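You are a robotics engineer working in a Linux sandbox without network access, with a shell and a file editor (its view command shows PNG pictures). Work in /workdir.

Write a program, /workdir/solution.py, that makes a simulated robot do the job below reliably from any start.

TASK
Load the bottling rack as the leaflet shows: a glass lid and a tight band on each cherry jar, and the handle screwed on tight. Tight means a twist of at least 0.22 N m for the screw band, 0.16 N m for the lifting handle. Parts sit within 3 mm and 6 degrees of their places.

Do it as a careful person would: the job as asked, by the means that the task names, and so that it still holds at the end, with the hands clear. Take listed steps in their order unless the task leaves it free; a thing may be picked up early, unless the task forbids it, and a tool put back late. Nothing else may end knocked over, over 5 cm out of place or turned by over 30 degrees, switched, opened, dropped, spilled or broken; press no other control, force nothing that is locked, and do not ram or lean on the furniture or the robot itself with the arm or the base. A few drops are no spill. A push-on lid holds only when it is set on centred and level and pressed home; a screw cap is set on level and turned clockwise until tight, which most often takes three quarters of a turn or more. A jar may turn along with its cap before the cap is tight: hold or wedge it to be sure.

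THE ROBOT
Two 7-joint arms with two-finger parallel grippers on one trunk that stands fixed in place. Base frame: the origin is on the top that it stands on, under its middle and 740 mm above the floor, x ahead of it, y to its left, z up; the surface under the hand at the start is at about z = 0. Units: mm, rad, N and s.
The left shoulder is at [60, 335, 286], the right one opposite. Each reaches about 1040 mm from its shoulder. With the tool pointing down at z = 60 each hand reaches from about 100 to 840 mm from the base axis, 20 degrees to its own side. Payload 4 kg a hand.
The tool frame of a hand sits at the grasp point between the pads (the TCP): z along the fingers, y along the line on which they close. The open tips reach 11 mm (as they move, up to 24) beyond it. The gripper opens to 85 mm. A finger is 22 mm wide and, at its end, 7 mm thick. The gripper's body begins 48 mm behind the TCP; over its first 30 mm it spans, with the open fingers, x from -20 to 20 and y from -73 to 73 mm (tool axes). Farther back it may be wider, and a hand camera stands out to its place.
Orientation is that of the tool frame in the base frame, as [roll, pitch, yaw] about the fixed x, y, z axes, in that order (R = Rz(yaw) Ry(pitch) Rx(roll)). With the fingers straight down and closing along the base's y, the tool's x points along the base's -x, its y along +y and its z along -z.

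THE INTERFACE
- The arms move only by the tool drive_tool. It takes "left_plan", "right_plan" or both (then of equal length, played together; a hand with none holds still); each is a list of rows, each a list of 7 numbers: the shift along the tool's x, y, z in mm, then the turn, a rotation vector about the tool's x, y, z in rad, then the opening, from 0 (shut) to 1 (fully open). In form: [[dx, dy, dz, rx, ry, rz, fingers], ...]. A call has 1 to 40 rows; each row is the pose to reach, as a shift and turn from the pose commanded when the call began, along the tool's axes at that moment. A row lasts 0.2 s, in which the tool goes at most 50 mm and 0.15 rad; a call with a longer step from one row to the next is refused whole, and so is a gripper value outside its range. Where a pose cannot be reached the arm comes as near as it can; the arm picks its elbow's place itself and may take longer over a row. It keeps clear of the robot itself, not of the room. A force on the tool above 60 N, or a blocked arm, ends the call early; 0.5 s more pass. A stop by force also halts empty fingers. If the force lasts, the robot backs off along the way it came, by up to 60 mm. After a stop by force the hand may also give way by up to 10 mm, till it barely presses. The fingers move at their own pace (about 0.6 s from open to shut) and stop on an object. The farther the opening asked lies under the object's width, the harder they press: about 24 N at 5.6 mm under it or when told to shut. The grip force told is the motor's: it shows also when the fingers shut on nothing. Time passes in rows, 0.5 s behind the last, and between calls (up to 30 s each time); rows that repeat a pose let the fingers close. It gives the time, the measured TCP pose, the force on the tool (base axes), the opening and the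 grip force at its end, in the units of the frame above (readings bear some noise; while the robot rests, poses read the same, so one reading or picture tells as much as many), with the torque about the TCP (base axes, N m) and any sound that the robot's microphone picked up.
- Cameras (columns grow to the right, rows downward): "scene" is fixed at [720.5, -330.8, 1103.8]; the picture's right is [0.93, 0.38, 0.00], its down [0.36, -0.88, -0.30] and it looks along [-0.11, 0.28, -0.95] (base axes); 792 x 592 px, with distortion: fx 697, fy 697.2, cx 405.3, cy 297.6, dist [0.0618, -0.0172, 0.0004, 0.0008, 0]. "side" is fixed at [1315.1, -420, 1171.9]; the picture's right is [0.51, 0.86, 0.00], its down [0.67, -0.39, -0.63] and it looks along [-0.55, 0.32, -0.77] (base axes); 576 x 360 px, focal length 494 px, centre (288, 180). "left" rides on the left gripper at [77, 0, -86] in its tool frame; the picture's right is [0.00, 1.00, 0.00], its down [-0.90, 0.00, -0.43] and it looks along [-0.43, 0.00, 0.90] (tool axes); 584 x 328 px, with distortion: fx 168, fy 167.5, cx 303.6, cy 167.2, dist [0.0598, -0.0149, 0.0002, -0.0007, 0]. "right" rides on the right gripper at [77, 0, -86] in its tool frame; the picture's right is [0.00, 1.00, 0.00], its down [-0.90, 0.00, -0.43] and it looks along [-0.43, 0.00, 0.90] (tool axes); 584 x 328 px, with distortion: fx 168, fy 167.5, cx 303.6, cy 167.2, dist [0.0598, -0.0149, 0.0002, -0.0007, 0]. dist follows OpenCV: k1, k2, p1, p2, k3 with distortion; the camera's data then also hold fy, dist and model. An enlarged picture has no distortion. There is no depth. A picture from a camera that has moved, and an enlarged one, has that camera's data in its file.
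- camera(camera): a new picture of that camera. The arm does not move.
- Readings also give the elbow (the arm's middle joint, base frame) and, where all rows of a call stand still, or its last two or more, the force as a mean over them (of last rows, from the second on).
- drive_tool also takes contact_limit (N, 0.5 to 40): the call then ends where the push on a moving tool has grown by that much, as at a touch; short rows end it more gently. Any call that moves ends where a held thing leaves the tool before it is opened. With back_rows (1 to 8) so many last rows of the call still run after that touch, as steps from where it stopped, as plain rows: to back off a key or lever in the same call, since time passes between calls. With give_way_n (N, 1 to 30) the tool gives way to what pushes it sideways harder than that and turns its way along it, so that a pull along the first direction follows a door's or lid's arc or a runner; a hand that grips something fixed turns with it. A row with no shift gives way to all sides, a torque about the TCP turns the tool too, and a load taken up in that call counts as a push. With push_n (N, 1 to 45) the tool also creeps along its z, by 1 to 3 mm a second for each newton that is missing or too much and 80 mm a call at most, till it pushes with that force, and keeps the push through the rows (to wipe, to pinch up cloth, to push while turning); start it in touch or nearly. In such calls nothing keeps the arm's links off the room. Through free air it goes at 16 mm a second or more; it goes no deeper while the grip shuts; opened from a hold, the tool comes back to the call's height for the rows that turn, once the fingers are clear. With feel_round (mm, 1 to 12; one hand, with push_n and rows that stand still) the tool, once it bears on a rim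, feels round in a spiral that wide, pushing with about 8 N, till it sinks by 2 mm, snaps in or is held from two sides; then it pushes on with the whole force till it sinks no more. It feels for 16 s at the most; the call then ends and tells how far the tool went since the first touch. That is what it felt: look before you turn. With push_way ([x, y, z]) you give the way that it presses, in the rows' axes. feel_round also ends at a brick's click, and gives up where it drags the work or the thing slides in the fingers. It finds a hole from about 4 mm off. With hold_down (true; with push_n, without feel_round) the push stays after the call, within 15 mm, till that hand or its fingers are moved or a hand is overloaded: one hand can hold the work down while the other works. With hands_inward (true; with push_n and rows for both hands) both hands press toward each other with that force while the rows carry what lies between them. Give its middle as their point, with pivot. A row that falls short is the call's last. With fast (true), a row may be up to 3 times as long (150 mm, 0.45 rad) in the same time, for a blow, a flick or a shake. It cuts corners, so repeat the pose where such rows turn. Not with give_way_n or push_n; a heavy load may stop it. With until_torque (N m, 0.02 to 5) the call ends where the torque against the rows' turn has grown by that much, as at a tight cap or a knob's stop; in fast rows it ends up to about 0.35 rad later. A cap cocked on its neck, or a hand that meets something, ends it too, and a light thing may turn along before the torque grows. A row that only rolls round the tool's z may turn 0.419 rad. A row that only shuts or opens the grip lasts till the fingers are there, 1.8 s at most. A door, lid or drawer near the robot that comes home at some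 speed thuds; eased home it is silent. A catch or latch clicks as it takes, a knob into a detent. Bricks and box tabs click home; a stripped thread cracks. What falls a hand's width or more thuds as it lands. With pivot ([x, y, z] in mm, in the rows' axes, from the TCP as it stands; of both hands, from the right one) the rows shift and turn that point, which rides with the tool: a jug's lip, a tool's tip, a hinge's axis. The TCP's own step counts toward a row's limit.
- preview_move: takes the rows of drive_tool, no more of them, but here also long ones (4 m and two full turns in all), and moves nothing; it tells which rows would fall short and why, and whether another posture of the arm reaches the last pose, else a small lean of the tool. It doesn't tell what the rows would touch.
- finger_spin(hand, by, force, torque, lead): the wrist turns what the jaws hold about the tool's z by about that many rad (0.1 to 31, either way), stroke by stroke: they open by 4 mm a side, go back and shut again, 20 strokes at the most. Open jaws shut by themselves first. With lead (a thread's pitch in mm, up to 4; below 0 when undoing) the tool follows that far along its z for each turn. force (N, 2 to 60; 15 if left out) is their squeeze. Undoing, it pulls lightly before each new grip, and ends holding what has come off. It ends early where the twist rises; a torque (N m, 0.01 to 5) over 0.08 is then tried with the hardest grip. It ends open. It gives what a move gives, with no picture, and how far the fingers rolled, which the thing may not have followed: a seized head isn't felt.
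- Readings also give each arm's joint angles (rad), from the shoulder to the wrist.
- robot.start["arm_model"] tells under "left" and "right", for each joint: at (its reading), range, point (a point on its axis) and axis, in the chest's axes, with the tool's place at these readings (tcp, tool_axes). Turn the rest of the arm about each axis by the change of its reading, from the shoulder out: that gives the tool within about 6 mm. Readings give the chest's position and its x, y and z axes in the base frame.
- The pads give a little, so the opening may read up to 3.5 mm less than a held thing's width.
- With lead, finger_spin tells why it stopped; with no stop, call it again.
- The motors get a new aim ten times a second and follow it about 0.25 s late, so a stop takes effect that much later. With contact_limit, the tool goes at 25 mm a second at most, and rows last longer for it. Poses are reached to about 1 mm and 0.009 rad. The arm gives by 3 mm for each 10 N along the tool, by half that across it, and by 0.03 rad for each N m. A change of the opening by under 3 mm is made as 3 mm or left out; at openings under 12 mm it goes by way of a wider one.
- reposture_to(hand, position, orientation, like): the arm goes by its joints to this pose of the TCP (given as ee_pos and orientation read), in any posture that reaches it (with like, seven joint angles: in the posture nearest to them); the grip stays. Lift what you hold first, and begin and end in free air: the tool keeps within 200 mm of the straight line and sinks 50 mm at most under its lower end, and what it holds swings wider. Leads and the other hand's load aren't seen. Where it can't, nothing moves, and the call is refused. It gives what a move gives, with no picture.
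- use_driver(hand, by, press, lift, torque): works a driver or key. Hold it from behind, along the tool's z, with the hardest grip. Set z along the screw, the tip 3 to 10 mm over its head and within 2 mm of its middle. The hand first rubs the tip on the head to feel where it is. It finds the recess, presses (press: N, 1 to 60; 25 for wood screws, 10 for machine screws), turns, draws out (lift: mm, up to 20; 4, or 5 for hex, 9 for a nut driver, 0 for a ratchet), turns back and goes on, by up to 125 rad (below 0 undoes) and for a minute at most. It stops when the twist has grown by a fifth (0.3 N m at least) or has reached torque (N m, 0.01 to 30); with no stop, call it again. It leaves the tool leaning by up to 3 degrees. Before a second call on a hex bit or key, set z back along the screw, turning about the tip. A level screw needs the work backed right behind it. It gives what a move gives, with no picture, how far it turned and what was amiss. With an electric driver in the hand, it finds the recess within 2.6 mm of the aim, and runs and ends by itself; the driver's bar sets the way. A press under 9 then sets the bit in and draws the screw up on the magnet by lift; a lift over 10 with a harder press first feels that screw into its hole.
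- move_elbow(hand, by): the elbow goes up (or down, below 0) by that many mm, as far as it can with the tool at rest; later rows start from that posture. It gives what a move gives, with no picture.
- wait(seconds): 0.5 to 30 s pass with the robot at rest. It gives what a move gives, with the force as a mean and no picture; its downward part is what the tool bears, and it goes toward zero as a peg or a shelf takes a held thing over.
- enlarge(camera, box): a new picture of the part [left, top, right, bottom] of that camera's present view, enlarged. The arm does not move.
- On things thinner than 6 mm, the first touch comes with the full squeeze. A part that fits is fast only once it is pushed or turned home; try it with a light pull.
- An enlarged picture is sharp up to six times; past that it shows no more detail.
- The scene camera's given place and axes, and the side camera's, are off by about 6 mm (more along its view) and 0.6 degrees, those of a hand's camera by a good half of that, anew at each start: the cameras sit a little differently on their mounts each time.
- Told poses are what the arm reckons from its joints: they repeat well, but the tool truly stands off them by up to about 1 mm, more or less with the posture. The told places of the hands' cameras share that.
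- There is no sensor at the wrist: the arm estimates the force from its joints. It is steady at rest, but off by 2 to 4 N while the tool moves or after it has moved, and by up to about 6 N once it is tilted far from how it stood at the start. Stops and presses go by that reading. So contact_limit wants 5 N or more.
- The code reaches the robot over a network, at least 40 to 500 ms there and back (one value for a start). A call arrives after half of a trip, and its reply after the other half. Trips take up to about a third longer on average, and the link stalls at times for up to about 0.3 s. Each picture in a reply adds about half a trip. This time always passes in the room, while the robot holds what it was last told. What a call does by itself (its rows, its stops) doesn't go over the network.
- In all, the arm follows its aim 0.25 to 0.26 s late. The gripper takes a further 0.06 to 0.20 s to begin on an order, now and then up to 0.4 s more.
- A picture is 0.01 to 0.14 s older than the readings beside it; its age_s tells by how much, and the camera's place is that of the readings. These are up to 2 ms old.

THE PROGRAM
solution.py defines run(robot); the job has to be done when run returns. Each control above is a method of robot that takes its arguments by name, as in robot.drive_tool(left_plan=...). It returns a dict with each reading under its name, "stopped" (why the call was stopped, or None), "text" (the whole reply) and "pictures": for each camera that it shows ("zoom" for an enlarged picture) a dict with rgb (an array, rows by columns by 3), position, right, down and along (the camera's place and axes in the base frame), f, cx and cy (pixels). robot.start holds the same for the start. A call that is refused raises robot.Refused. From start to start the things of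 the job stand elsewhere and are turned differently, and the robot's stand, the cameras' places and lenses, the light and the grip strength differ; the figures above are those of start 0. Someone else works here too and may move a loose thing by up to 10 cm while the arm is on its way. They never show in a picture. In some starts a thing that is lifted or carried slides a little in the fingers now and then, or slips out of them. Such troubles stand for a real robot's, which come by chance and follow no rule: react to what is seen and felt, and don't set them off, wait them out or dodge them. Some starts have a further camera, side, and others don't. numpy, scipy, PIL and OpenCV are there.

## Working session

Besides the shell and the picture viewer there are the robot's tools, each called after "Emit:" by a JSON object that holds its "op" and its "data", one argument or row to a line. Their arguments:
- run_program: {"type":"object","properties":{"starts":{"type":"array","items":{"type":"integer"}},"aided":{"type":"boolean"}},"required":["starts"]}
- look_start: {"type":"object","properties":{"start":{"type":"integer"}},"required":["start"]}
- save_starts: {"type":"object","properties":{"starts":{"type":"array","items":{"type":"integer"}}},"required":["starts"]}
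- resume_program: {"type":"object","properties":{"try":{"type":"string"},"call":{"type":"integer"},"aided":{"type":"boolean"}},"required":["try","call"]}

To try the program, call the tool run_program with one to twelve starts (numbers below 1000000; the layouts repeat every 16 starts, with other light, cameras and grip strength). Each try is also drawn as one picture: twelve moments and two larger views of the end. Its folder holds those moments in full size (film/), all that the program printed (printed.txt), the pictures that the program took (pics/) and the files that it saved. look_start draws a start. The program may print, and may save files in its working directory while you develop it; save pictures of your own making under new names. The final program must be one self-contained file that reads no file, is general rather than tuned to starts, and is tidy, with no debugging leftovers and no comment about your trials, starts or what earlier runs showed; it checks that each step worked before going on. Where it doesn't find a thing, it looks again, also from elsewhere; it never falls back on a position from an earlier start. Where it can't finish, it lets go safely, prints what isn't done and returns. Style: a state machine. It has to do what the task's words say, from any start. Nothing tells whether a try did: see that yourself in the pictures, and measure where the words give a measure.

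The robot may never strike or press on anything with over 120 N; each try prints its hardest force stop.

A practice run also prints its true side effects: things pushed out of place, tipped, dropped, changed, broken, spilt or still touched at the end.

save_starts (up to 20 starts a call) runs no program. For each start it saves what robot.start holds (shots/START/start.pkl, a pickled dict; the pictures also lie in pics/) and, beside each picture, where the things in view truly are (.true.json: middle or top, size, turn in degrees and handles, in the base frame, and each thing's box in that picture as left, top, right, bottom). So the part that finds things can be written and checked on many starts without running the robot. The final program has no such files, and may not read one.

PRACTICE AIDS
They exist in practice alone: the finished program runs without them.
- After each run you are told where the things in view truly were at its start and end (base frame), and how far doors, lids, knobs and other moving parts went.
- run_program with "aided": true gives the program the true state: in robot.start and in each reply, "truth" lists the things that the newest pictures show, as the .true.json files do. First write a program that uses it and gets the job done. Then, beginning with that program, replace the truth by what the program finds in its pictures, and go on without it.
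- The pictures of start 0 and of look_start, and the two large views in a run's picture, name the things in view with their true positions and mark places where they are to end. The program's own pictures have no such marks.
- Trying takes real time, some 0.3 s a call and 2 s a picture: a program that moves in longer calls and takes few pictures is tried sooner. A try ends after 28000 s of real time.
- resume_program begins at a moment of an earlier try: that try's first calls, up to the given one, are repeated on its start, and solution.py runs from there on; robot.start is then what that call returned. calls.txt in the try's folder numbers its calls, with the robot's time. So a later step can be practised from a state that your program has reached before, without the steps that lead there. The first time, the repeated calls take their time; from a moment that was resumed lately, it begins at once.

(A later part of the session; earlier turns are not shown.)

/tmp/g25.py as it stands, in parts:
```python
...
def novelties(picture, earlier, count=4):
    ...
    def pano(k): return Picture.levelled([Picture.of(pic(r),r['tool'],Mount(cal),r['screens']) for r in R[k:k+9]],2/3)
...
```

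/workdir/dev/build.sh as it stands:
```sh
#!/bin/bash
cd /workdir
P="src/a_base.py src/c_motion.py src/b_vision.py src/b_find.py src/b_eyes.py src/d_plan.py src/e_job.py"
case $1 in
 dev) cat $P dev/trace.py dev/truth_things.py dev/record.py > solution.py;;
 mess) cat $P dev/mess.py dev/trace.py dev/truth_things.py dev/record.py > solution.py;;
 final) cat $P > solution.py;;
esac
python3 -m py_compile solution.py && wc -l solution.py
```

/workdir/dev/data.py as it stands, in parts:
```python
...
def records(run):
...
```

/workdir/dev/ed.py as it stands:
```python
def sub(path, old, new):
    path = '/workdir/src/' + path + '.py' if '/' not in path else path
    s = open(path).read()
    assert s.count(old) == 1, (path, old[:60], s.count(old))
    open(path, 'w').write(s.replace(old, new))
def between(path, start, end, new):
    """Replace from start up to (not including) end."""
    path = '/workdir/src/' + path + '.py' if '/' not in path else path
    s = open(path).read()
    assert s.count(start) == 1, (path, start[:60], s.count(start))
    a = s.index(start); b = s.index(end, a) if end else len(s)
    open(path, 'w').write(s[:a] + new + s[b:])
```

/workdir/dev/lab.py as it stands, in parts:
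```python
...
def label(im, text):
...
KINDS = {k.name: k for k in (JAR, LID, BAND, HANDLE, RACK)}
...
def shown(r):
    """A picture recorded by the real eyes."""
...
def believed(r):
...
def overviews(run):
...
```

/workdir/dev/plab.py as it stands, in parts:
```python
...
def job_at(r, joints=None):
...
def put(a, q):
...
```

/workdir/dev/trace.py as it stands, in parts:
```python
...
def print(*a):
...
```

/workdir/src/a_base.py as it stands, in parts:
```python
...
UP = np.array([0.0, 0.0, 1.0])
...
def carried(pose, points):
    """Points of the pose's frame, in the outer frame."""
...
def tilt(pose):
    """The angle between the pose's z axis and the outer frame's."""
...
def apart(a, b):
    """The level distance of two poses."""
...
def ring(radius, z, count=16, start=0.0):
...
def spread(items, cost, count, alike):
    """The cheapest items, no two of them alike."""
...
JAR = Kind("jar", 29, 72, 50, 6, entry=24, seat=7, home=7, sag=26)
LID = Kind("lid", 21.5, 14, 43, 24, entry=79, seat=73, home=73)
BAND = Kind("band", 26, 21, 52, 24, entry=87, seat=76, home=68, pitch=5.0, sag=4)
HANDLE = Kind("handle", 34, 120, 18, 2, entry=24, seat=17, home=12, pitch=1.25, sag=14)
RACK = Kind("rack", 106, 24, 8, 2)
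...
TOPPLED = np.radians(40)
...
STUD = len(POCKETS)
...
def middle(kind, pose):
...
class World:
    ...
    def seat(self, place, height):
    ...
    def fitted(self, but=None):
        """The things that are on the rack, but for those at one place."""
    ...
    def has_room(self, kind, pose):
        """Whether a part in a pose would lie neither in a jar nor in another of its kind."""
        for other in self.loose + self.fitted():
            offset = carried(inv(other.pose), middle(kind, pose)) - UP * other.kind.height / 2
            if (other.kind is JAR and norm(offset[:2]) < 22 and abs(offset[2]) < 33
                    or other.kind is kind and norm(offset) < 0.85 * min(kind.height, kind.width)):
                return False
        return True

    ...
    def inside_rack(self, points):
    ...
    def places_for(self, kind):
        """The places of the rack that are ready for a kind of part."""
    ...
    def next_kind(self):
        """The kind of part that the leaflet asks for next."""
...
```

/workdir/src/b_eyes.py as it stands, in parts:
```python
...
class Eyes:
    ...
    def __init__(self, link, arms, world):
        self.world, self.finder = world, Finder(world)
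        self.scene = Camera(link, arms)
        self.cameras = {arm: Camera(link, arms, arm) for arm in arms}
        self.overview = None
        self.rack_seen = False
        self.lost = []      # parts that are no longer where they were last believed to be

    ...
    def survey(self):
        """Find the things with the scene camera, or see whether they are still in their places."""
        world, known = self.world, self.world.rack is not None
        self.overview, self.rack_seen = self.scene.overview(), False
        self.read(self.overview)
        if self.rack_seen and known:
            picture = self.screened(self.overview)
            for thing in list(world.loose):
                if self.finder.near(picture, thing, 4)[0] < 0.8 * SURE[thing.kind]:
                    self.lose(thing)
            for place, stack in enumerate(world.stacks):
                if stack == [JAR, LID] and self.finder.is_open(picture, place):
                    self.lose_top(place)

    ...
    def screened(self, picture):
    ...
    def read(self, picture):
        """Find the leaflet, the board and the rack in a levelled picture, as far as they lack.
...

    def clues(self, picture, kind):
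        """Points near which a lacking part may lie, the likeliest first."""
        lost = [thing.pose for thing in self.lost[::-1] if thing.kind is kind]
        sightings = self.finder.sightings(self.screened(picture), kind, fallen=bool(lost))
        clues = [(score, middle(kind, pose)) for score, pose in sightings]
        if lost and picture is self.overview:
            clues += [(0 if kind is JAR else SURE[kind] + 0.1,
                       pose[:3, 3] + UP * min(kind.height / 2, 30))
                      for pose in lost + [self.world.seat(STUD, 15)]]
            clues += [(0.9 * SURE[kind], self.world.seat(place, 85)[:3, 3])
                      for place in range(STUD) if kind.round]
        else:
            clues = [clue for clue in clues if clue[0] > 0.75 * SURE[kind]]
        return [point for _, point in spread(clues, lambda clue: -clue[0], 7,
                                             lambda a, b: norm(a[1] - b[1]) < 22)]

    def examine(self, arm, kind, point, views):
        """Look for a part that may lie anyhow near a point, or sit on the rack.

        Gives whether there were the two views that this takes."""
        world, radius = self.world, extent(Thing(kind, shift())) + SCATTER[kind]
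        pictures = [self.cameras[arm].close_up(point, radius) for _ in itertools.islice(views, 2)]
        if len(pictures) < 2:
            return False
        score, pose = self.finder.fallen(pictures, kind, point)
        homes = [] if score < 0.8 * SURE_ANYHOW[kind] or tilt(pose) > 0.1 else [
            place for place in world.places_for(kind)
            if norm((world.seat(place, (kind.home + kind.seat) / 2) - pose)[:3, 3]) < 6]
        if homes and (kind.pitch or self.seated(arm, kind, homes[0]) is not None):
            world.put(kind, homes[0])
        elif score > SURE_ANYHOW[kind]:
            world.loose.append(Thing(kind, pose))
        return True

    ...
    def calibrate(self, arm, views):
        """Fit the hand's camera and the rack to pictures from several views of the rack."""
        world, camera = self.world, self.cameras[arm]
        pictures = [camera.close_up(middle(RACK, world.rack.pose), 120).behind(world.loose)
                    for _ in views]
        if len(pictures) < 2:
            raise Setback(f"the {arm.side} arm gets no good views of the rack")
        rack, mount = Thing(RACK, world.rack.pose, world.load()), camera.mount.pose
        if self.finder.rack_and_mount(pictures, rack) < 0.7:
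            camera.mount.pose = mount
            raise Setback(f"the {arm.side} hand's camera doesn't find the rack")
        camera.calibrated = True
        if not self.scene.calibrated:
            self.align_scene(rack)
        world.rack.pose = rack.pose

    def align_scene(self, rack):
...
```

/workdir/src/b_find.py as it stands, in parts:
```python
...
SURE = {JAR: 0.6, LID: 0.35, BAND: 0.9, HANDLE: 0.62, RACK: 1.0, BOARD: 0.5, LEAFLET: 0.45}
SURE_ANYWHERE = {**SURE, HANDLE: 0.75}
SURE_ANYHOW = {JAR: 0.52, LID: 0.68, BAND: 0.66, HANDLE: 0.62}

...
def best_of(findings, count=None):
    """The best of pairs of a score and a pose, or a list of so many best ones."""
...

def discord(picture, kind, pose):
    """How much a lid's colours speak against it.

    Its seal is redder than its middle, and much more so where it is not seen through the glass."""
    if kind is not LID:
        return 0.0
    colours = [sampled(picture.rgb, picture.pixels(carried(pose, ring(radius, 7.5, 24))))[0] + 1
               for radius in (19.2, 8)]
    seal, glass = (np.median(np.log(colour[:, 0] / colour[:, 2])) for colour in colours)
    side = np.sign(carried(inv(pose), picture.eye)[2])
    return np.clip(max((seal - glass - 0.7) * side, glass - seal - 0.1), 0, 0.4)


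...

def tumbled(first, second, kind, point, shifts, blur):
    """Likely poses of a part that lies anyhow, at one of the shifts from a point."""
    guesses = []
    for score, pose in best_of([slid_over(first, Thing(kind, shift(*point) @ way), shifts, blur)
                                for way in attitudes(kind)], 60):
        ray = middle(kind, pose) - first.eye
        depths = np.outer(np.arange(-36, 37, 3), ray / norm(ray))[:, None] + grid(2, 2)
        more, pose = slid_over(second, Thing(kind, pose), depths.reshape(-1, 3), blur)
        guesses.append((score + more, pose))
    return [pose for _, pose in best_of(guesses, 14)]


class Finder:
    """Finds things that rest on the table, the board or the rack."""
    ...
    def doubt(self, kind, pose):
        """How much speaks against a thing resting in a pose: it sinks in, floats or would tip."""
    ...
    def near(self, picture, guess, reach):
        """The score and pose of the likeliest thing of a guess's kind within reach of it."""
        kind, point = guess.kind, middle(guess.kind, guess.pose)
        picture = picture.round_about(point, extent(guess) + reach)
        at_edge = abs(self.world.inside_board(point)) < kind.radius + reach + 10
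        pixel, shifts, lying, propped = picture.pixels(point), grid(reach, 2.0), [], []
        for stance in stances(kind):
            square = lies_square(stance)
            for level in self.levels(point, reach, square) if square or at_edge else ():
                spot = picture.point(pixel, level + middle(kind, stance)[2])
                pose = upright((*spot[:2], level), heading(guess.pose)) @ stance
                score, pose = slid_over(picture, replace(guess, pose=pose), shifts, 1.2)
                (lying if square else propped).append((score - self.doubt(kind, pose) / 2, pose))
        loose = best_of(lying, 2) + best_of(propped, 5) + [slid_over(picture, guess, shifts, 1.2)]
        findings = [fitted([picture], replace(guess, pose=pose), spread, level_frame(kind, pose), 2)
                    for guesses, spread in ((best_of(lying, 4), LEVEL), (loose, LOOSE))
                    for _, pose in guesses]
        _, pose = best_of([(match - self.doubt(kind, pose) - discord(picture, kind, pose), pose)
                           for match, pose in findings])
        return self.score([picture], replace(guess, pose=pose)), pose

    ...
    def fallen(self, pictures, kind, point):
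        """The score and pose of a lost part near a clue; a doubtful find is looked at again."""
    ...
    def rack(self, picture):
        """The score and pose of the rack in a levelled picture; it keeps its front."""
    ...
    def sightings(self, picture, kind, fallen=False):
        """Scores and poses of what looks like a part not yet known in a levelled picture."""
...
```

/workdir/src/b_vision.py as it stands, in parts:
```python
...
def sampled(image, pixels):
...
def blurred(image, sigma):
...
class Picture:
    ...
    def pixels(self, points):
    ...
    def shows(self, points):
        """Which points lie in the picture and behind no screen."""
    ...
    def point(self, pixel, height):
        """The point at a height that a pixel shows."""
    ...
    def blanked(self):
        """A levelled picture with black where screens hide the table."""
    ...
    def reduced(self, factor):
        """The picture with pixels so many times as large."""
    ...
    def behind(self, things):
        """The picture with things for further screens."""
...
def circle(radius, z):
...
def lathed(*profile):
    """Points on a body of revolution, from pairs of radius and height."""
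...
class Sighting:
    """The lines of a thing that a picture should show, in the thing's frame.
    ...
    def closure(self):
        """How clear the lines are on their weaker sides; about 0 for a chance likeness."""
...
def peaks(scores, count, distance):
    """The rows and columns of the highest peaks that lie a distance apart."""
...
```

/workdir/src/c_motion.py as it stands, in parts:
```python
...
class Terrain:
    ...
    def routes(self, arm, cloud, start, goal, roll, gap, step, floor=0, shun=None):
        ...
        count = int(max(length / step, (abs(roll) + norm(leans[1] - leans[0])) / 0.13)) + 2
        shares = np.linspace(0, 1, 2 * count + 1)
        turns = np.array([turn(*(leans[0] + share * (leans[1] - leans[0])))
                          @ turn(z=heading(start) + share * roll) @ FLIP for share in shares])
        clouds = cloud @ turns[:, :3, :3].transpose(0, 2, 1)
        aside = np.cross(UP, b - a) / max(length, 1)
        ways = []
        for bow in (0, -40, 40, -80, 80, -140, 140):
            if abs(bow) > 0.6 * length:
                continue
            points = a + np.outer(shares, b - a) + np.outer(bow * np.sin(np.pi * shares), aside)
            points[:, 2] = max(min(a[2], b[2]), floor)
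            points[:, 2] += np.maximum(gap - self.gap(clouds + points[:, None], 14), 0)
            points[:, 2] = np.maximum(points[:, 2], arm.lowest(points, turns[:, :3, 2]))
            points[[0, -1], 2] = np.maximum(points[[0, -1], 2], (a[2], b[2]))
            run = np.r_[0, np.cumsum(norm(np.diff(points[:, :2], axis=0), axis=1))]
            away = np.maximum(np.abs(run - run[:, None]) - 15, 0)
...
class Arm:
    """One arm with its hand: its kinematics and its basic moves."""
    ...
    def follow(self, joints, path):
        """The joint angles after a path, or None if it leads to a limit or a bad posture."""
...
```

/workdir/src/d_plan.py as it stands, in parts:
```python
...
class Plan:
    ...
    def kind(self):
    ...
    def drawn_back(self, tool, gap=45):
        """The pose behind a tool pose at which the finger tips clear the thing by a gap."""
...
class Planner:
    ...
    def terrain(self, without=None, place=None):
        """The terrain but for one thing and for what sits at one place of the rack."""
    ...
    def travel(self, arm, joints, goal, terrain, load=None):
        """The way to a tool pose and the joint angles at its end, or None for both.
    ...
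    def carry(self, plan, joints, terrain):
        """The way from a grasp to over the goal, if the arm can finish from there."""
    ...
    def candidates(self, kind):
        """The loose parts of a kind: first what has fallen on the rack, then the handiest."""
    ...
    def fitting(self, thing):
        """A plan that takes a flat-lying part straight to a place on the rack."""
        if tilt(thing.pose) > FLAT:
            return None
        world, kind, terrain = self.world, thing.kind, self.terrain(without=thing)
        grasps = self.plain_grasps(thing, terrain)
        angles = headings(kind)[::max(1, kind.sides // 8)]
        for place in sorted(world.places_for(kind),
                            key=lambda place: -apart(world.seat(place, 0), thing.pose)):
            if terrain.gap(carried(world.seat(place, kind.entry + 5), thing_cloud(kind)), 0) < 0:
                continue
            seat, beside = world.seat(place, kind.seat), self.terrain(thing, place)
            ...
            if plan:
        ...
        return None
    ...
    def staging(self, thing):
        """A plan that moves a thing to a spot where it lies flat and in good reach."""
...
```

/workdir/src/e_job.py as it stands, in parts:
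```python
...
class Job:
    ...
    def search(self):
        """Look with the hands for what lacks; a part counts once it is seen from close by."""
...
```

```bash
cd /workdir && python3 - <<'EOF'
exec(open('dev/ed.py').read())
between('b_find','def discord(picture','def tumbled(','''def novelties(picture, earlier):
    """Points near which a levelled picture has edges that an earlier one lacks, low and high."""
    small, old = picture.reduced(2).blanked(), earlier.reduced(2)
    now, then = (1 - 4 / (4 + np.abs(view.edges) ** 2) for view in (small, old))
    then = cv2.warpPerspective(then, small.projection @ inv(old.projection), now.shape[::-1])
    new = blurred(np.maximum(now - cv2.dilate(then, np.ones((3, 3))), 0), 14)
    return [small.point(complex(column, row), height)
            for row, column in peaks(new - 0.06, 3, 20) for height in (25, 95)]


def tint(picture, points, channel):
    """How much stronger than blue a colour channel is at points, as a logarithm."""
    colours = sampled(picture.rgb, picture.pixels(points))[0] + 1
    return np.median(np.log(colours[:, channel] / colours[:, 2]))


def colour_score(picture, kind, pose):
    """How much its colours speak for a toppled band, or against a lid.

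    A lid's seal is redder than its middle, most of all where it is not seen through the glass."""
    if kind is LID:
        seal, glass = (tint(picture, carried(pose, ring(radius, 7.5, 24)), 0)
                       for radius in (19.2, 8))
        side = np.sign(carried(inv(pose), picture.eye)[2])
        return -np.clip(max((seal - glass - 0.7) * side, glass - seal - 0.1), 0, 0.4)
    if kind is BAND and tilt(pose) > TOPPLED:
        wall = carried(pose, lathed((23.5, 5), (23.5, 16)))
        wall = wall[picture.shows(wall)]
        return np.clip((tint(picture, wall, 1) - 0.45) / 2, 0, 0.18) if len(wall) else 0.0
    return 0.0


def evidence(picture, thing):
    """How much a picture speaks for a thing in its pose."""
    sighting = Sighting(picture, thing)
    return sighting.match() + sighting.closure() + colour_score(picture, thing.kind, thing.pose)


''')
sub('b_find','''        _, pose = best_of([(match - self.doubt(kind, pose) - discord(picture, kind, pose), pose)
                           for match, pose in findings])''','''        _, pose = best_of([(match - self.doubt(kind, pose) + colour_score(picture, kind, pose),
                            pose) for match, pose in findings])''')
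sub('b_find','LID: 0.68, BAND: 0.66, HANDLE: 0.62}','LID: 0.62, BAND: 0.75, HANDLE: 0.62}')
sub('a_base','''norm(offset[:2]) < 22 and abs(offset[2]) < 33''','''norm(offset[:2]) < 22 and -45 < offset[2] < 33''')
between('b_eyes','    def clues(self','    def examine(self','''    def clues(self, picture, kind):
        """Points near which a lacking part may lie, the likeliest first."""
        world, view = self.world, self.screened(picture)
        lost = [thing.pose for thing in self.lost[::-1] if thing.kind is kind]
        clues = [(score, middle(kind, pose))
                 for score, pose in self.finder.sightings(view, kind, fallen=bool(lost))]
        if lost and picture is self.overview:
            news = novelties(view.behind(world.loose + world.fitted()), self.first_overview)
            clues += [(SURE[kind] + 0.2, point) for point in news
                      if point[2] < 50 or world.inside_rack(point) > 0]
            clues += [(0 if kind is JAR else SURE[kind] + 0.1,
                       pose[:3, 3] + UP * min(kind.height / 2, 30))
                      for pose in lost + [world.seat(STUD, 15)]]
        else:
            clues = [clue for clue in clues if clue[0] > 0.75 * SURE[kind]]
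        return [point for _, point in spread(clues, lambda clue: -clue[0], 8,
                                             lambda a, b: norm(a[1] - b[1]) < 22)]

''')
sub('b_eyes','''        self.overview = None
''','''        self.overview = self.first_overview = None
''')
sub('b_eyes','''        self.read(self.overview)
        if self.rack_seen and known:''','''        if not self.scene.calibrated:
            self.first_overview = self.overview
        self.read(self.overview)
        if self.rack_seen and known:''')
EOF
awk 'length>100{print FILENAME": "FNR}' src/*.py; grep -n discord src/*.py
cat > /tmp/g20.py <<'EOF'
exec(open('/workdir/dev/plab.py').read())
import glob,re
half=int(sys.argv[1]); n=0
for d in sorted(glob.glob('/workdir/runs/02[3-6]_start*')):
    run=d.split('/')[-1]; R=None; seen=set()
    for l in open(d+'/log.txt'):
        m=re.search(r"examine #(\d+) (lid|band) at (.*?): \['([\d.]+)'\]",l)
        if not m or m[3] in seen or len(seen)>5: continue
        seen.add(m[3])
        R=R or records(run); i=int(m[1]); kind=KINDS[m[2]]; r=R[i+1]
        w=believed(r)
        n+=1
        if n%2!=half or r['tag']!='examine': continue
        t0=time.time(); s,q=Finder(w).fallen([shown(R[i]),shown(R[i+1])],kind,r['centre'])
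        T=[x for x in r['truth'] if kind.name in x['name']]; t=min(T or [dict(centre=np.zeros(3),tilt=0)],key=lambda x:norm(middle(kind,q)-x['centre']))
        print(kind.name,'T' if norm(middle(kind,q)-t['centre'])<6 else 'F','%.2f'%s,'was',m[4],run,i,'tilt %.0f/%d'%(np.degrees(tilt(q)),t['tilt']),flush=True)
EOF
export OMP_NUM_THREADS=1; (timeout 575 python3 /tmp/g20.py 0 > /tmp/a0.txt 2>&1 & timeout 575 python3 /tmp/g20.py 1 > /tmp/a1.txt 2>&1; wait); cat /tmp/a0.txt /tmp/a1.txt | sort | awk '{k=$1 $2; a[k]=a[k] " " $3} END{for(k in a) print k, a[k]}'; cat /tmp/a0.txt /tmp/a1.txt | sort | awk '($2=="T" && $3<0.9) || ($2=="F" && $3>0.5)'
```

```text
lidT  0.71 0.78 0.83 0.89 0.90 0.96 1.00 1.00 1.04 1.05 1.06 1.08 1.08 1.09 1.11 1.12 1.16 1.20 1.22 1.24 1.25
bandF  0.16 0.18 0.22 0.24 0.26 0.26 0.30 0.33 0.36 0.37 0.43 0.50 0.58 0.61 0.79
bandT  0.88 0.93 1.18 1.18 1.19 1.27 1.28 1.29 1.32 1.32 1.32 1.33 1.36 1.45 1.54 1.57
lidF  0.28 0.30 0.32 0.44 0.56
band F 0.58 was 0.66 026_start96 191 tilt 75/0
band F 0.61 was 0.69 026_start96 167 tilt 96/0
band F 0.79 was 0.62 026_start105 198 tilt 91/90
band T 0.88 was 0.29 025_start103 87 tilt 84/83
lid F 0.56 was 0.56 025_start109 106 tilt 97/0
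lid T 0.71 was 0.71 025_start100 75 tilt 0/0
lid T 0.78 was 0.78 026_start99 31 tilt 35/37
lid T 0.83 was 0.83 025_start99 31 tilt 34/37
lid T 0.89 was 0.89 026_start96 90 tilt 177/180
```

```bash
cd /workdir && awk 'length>100{print FILENAME": "FNR}' src/*.py; grep -n "novelties\|first_overview\|shun\|has_room" src/*.py | cut -c1-130
cat > /tmp/g26.py <<'EOF'
exec(open('/workdir/dev/plab.py').read())
import glob
ims=[]
for run in ('024_start80','024_start85','024_start92','024_start122','024_start67','024_start48'):
    R=records(run); im=np.full((420,760,3),255,np.uint8); px=lambda p:(int((p[0]-80)*.95),int(210-p[1]*.95)); T=[]
    for i,r in enumerate(R):
        if r['tag']=='look' and r['reach']==16:
            job=job_at(r); w=job.world; P=job.planner; kind=KINDS[r['kind']]
            if kind is RACK: continue
            th=min((t for t in w.loose if t.kind is kind),key=lambda t:apart(t.pose,r['guess']))
            t0=time.time(); p=P.fitting(th); T.append(time.time()-t0)
            if not p: continue
            a=p.arm; way,j=P.travel(a,a.joints,p.drawn_back(p.grasp),P.terrain()); j=a.follow(j,[p.grasp])
            path=P.carry(p,j,P.terrain(th)); col={JAR:(0,0,200),LID:(0,160,0),BAND:(0,160,220),HANDLE:(200,0,0)}[kind]
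            cv2.polylines(im,[np.array([px(q[:3,3]) for q in path])],False,col,1,cv2.LINE_AA)
    for pl in range(4): cv2.circle(im,px(w.seat(pl,0)[:3,3]),26,(0,0,0),1)
    cv2.polylines(im,[np.array([px(q) for q in carried(w.rack.pose,[(80,80,0),(-80,80,0),(-80,-80,0),(80,-80,0)])])],True,(0,0,0),1)
    ims.append(label(im,run)); print(run,'max plan time %.1f'%max(T))
cv2.imwrite('/tmp/m.png',np.vstack([np.hstack(ims[k:k+2]) for k in (0,2,4)]))
EOF
OMP_NUM_THREADS=1 python3 /tmp/g26.py
```

```text
src/a_base.py:222:    def has_room(self, kind, pose):
src/b_eyes.py:63:        self.overview = self.first_overview = None
src/b_eyes.py:87:            self.first_overview = self.overview
src/b_eyes.py:141:            news = novelties(view.behind(world.loose + world.fitted()), self.first_overview)
src/b_find.py:150:def novelties(picture, earlier):
src/b_find.py:284:                            for pose in poses if world.has_room(kind, pose)])
src/c_motion.py:84:    def routes(self, arm, cloud, start, goal, roll, gap, step, floor=0, shun=None):
src/c_motion.py:87:        The best ones are low and keep away from a pose to shun; the last lies farthest out."""
src/c_motion.py:113:            near = 0 if shun is None else 105 - norm(points[:, :2] - shun[:2, 3], axis=1)
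src/d_plan.py:143:                                   shun=self.world.rack.pose)
024_start80 max plan time 0.2
024_start85 max plan time 0.2
024_start92 max plan time 0.2
024_start122 max plan time 0.2
024_start67 max plan time 0.2
024_start48 max plan time 0.2
```

View /tmp/m.png

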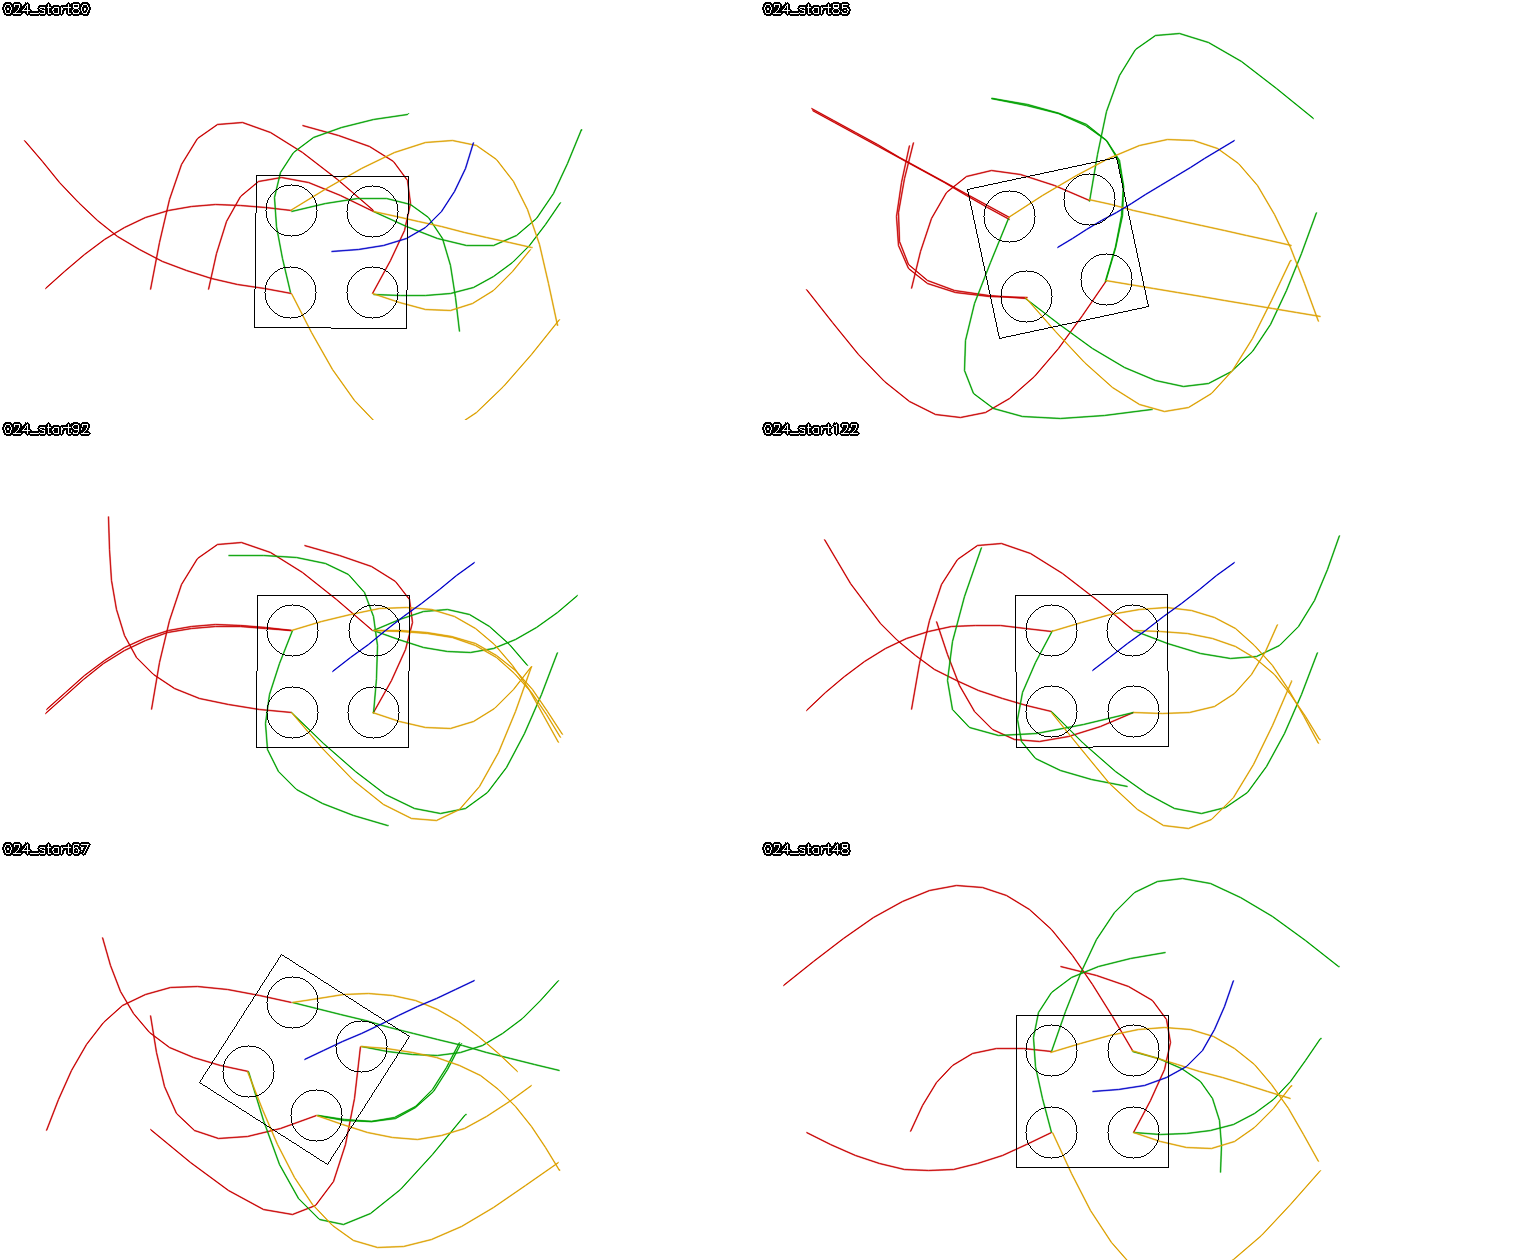

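```bash
cd /workdir && python3 - <<'EOF'
exec(open('dev/ed.py').read())
sub('c_motion','''            if abs(bow) > 0.6 * length:''','''            if abs(bow) > 0.8 * length:''')
sub('d_plan','''        """A plan that takes a flat-lying part straight to a place on the rack."""''','''        """A plan that takes a flat-lying part straight to a place on the rack.

        A jar goes to the farthest pocket, so that later ones need not pass over it."""''')
sub('d_plan','''        for place in sorted(world.places_for(kind),
                            key=lambda place: -apart(world.seat(place, 0), thing.pose)):''','''        for place in sorted(world.places_for(kind), reverse=kind is JAR,
                            key=lambda place: apart(world.seat(place, 0), thing.pose)):''')
EOF
cat > /tmp/g27.py <<'EOF'
exec(open('/workdir/dev/plab.py').read())
ims=[]
for run in ('024_start80','024_start85','024_start92','024_start122','024_start67','024_start48'):
    R=records(run); pano,_=next(overviews(run)); im=pano.rgb[:,:,::-1].clip(0,255).astype(np.uint8).copy()
    def px(p): u=pano.pixels(np.array([p[0],p[1],10.])); return int(u.real),int(u.imag)
    r=[r for r in R if r['tag']=='look'][0]; job=job_at(r); w=job.world; P=job.planner
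    for a in job.arms: a.resting=True; put(a,Arm.REST)
    n=0
    while (kind:=w.next_kind()) and n<30:
        p=None; n+=1
        for th in P.candidates(kind): p=p or P.fitting(th) or P.staging(th)
        if not p: print('no plan',kind.name); break
        a=p.arm; way,j=P.travel(a,a.joints,p.drawn_back(p.grasp),P.terrain()); j=a.follow(j,[p.grasp])
        path=P.carry(p,j,P.terrain(p.thing)); col={JAR:(0,0,255),LID:(0,200,0),BAND:(255,0,255),HANDLE:(255,0,0)}[kind]
        cv2.polylines(im,[np.array([px(q[:3,3]) for q in path])],False,col,3,cv2.LINE_AA)
        if p.place is None: p.thing.pose=p.goal
        else: w.loose.remove(p.thing); w.stacks[p.place].append(kind)
    x0,y0=px((30,330)); x1,y1=px((900,-340))
    ims.append(label(cv2.resize(im[y0:y1,x0:x1],(620,478),interpolation=cv2.INTER_AREA),run+' %d moves'%n))
cv2.imwrite('/tmp/m.png',np.vstack([np.hstack(ims[k:k+3]) for k in (0,3)]))
EOF
OMP_NUM_THREADS=1 python3 /tmp/g27.py
```

```text
(no output)
```

View /tmp/m.png

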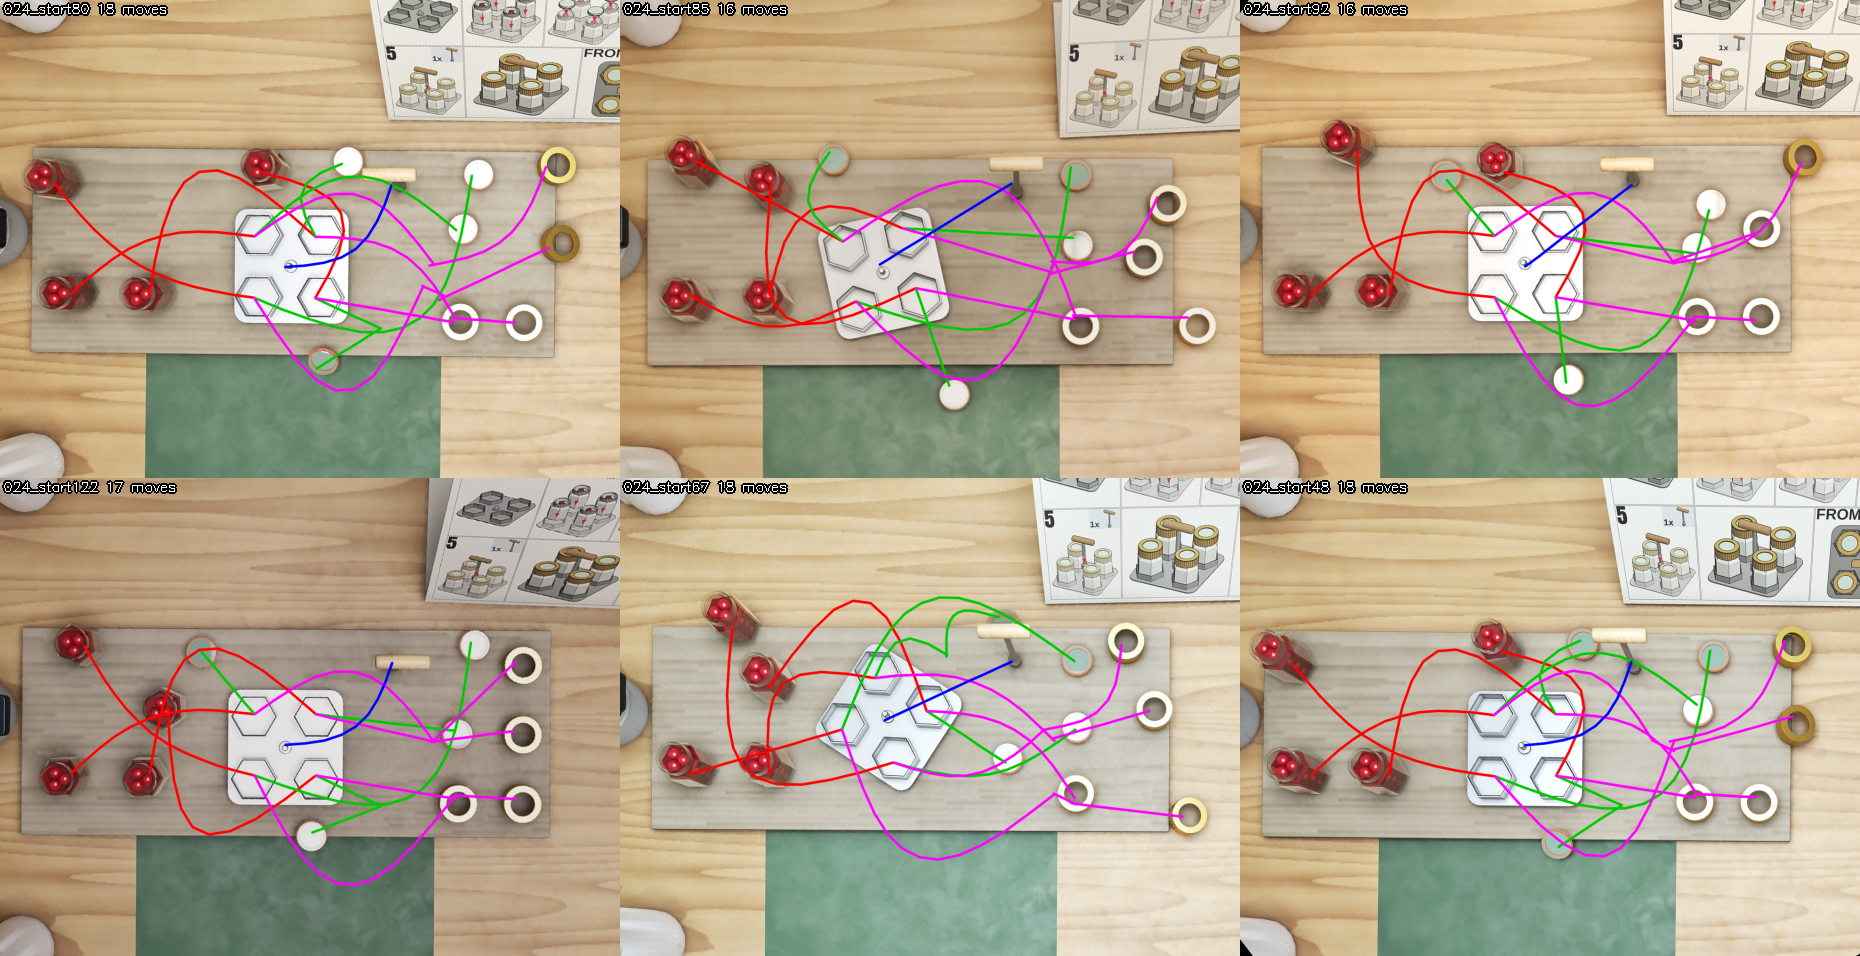

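```bash
cd /workdir && awk 'length>100{print FILENAME": "FNR}' src/*.py; dev/build.sh dev
```

```text
2732 solution.py
```

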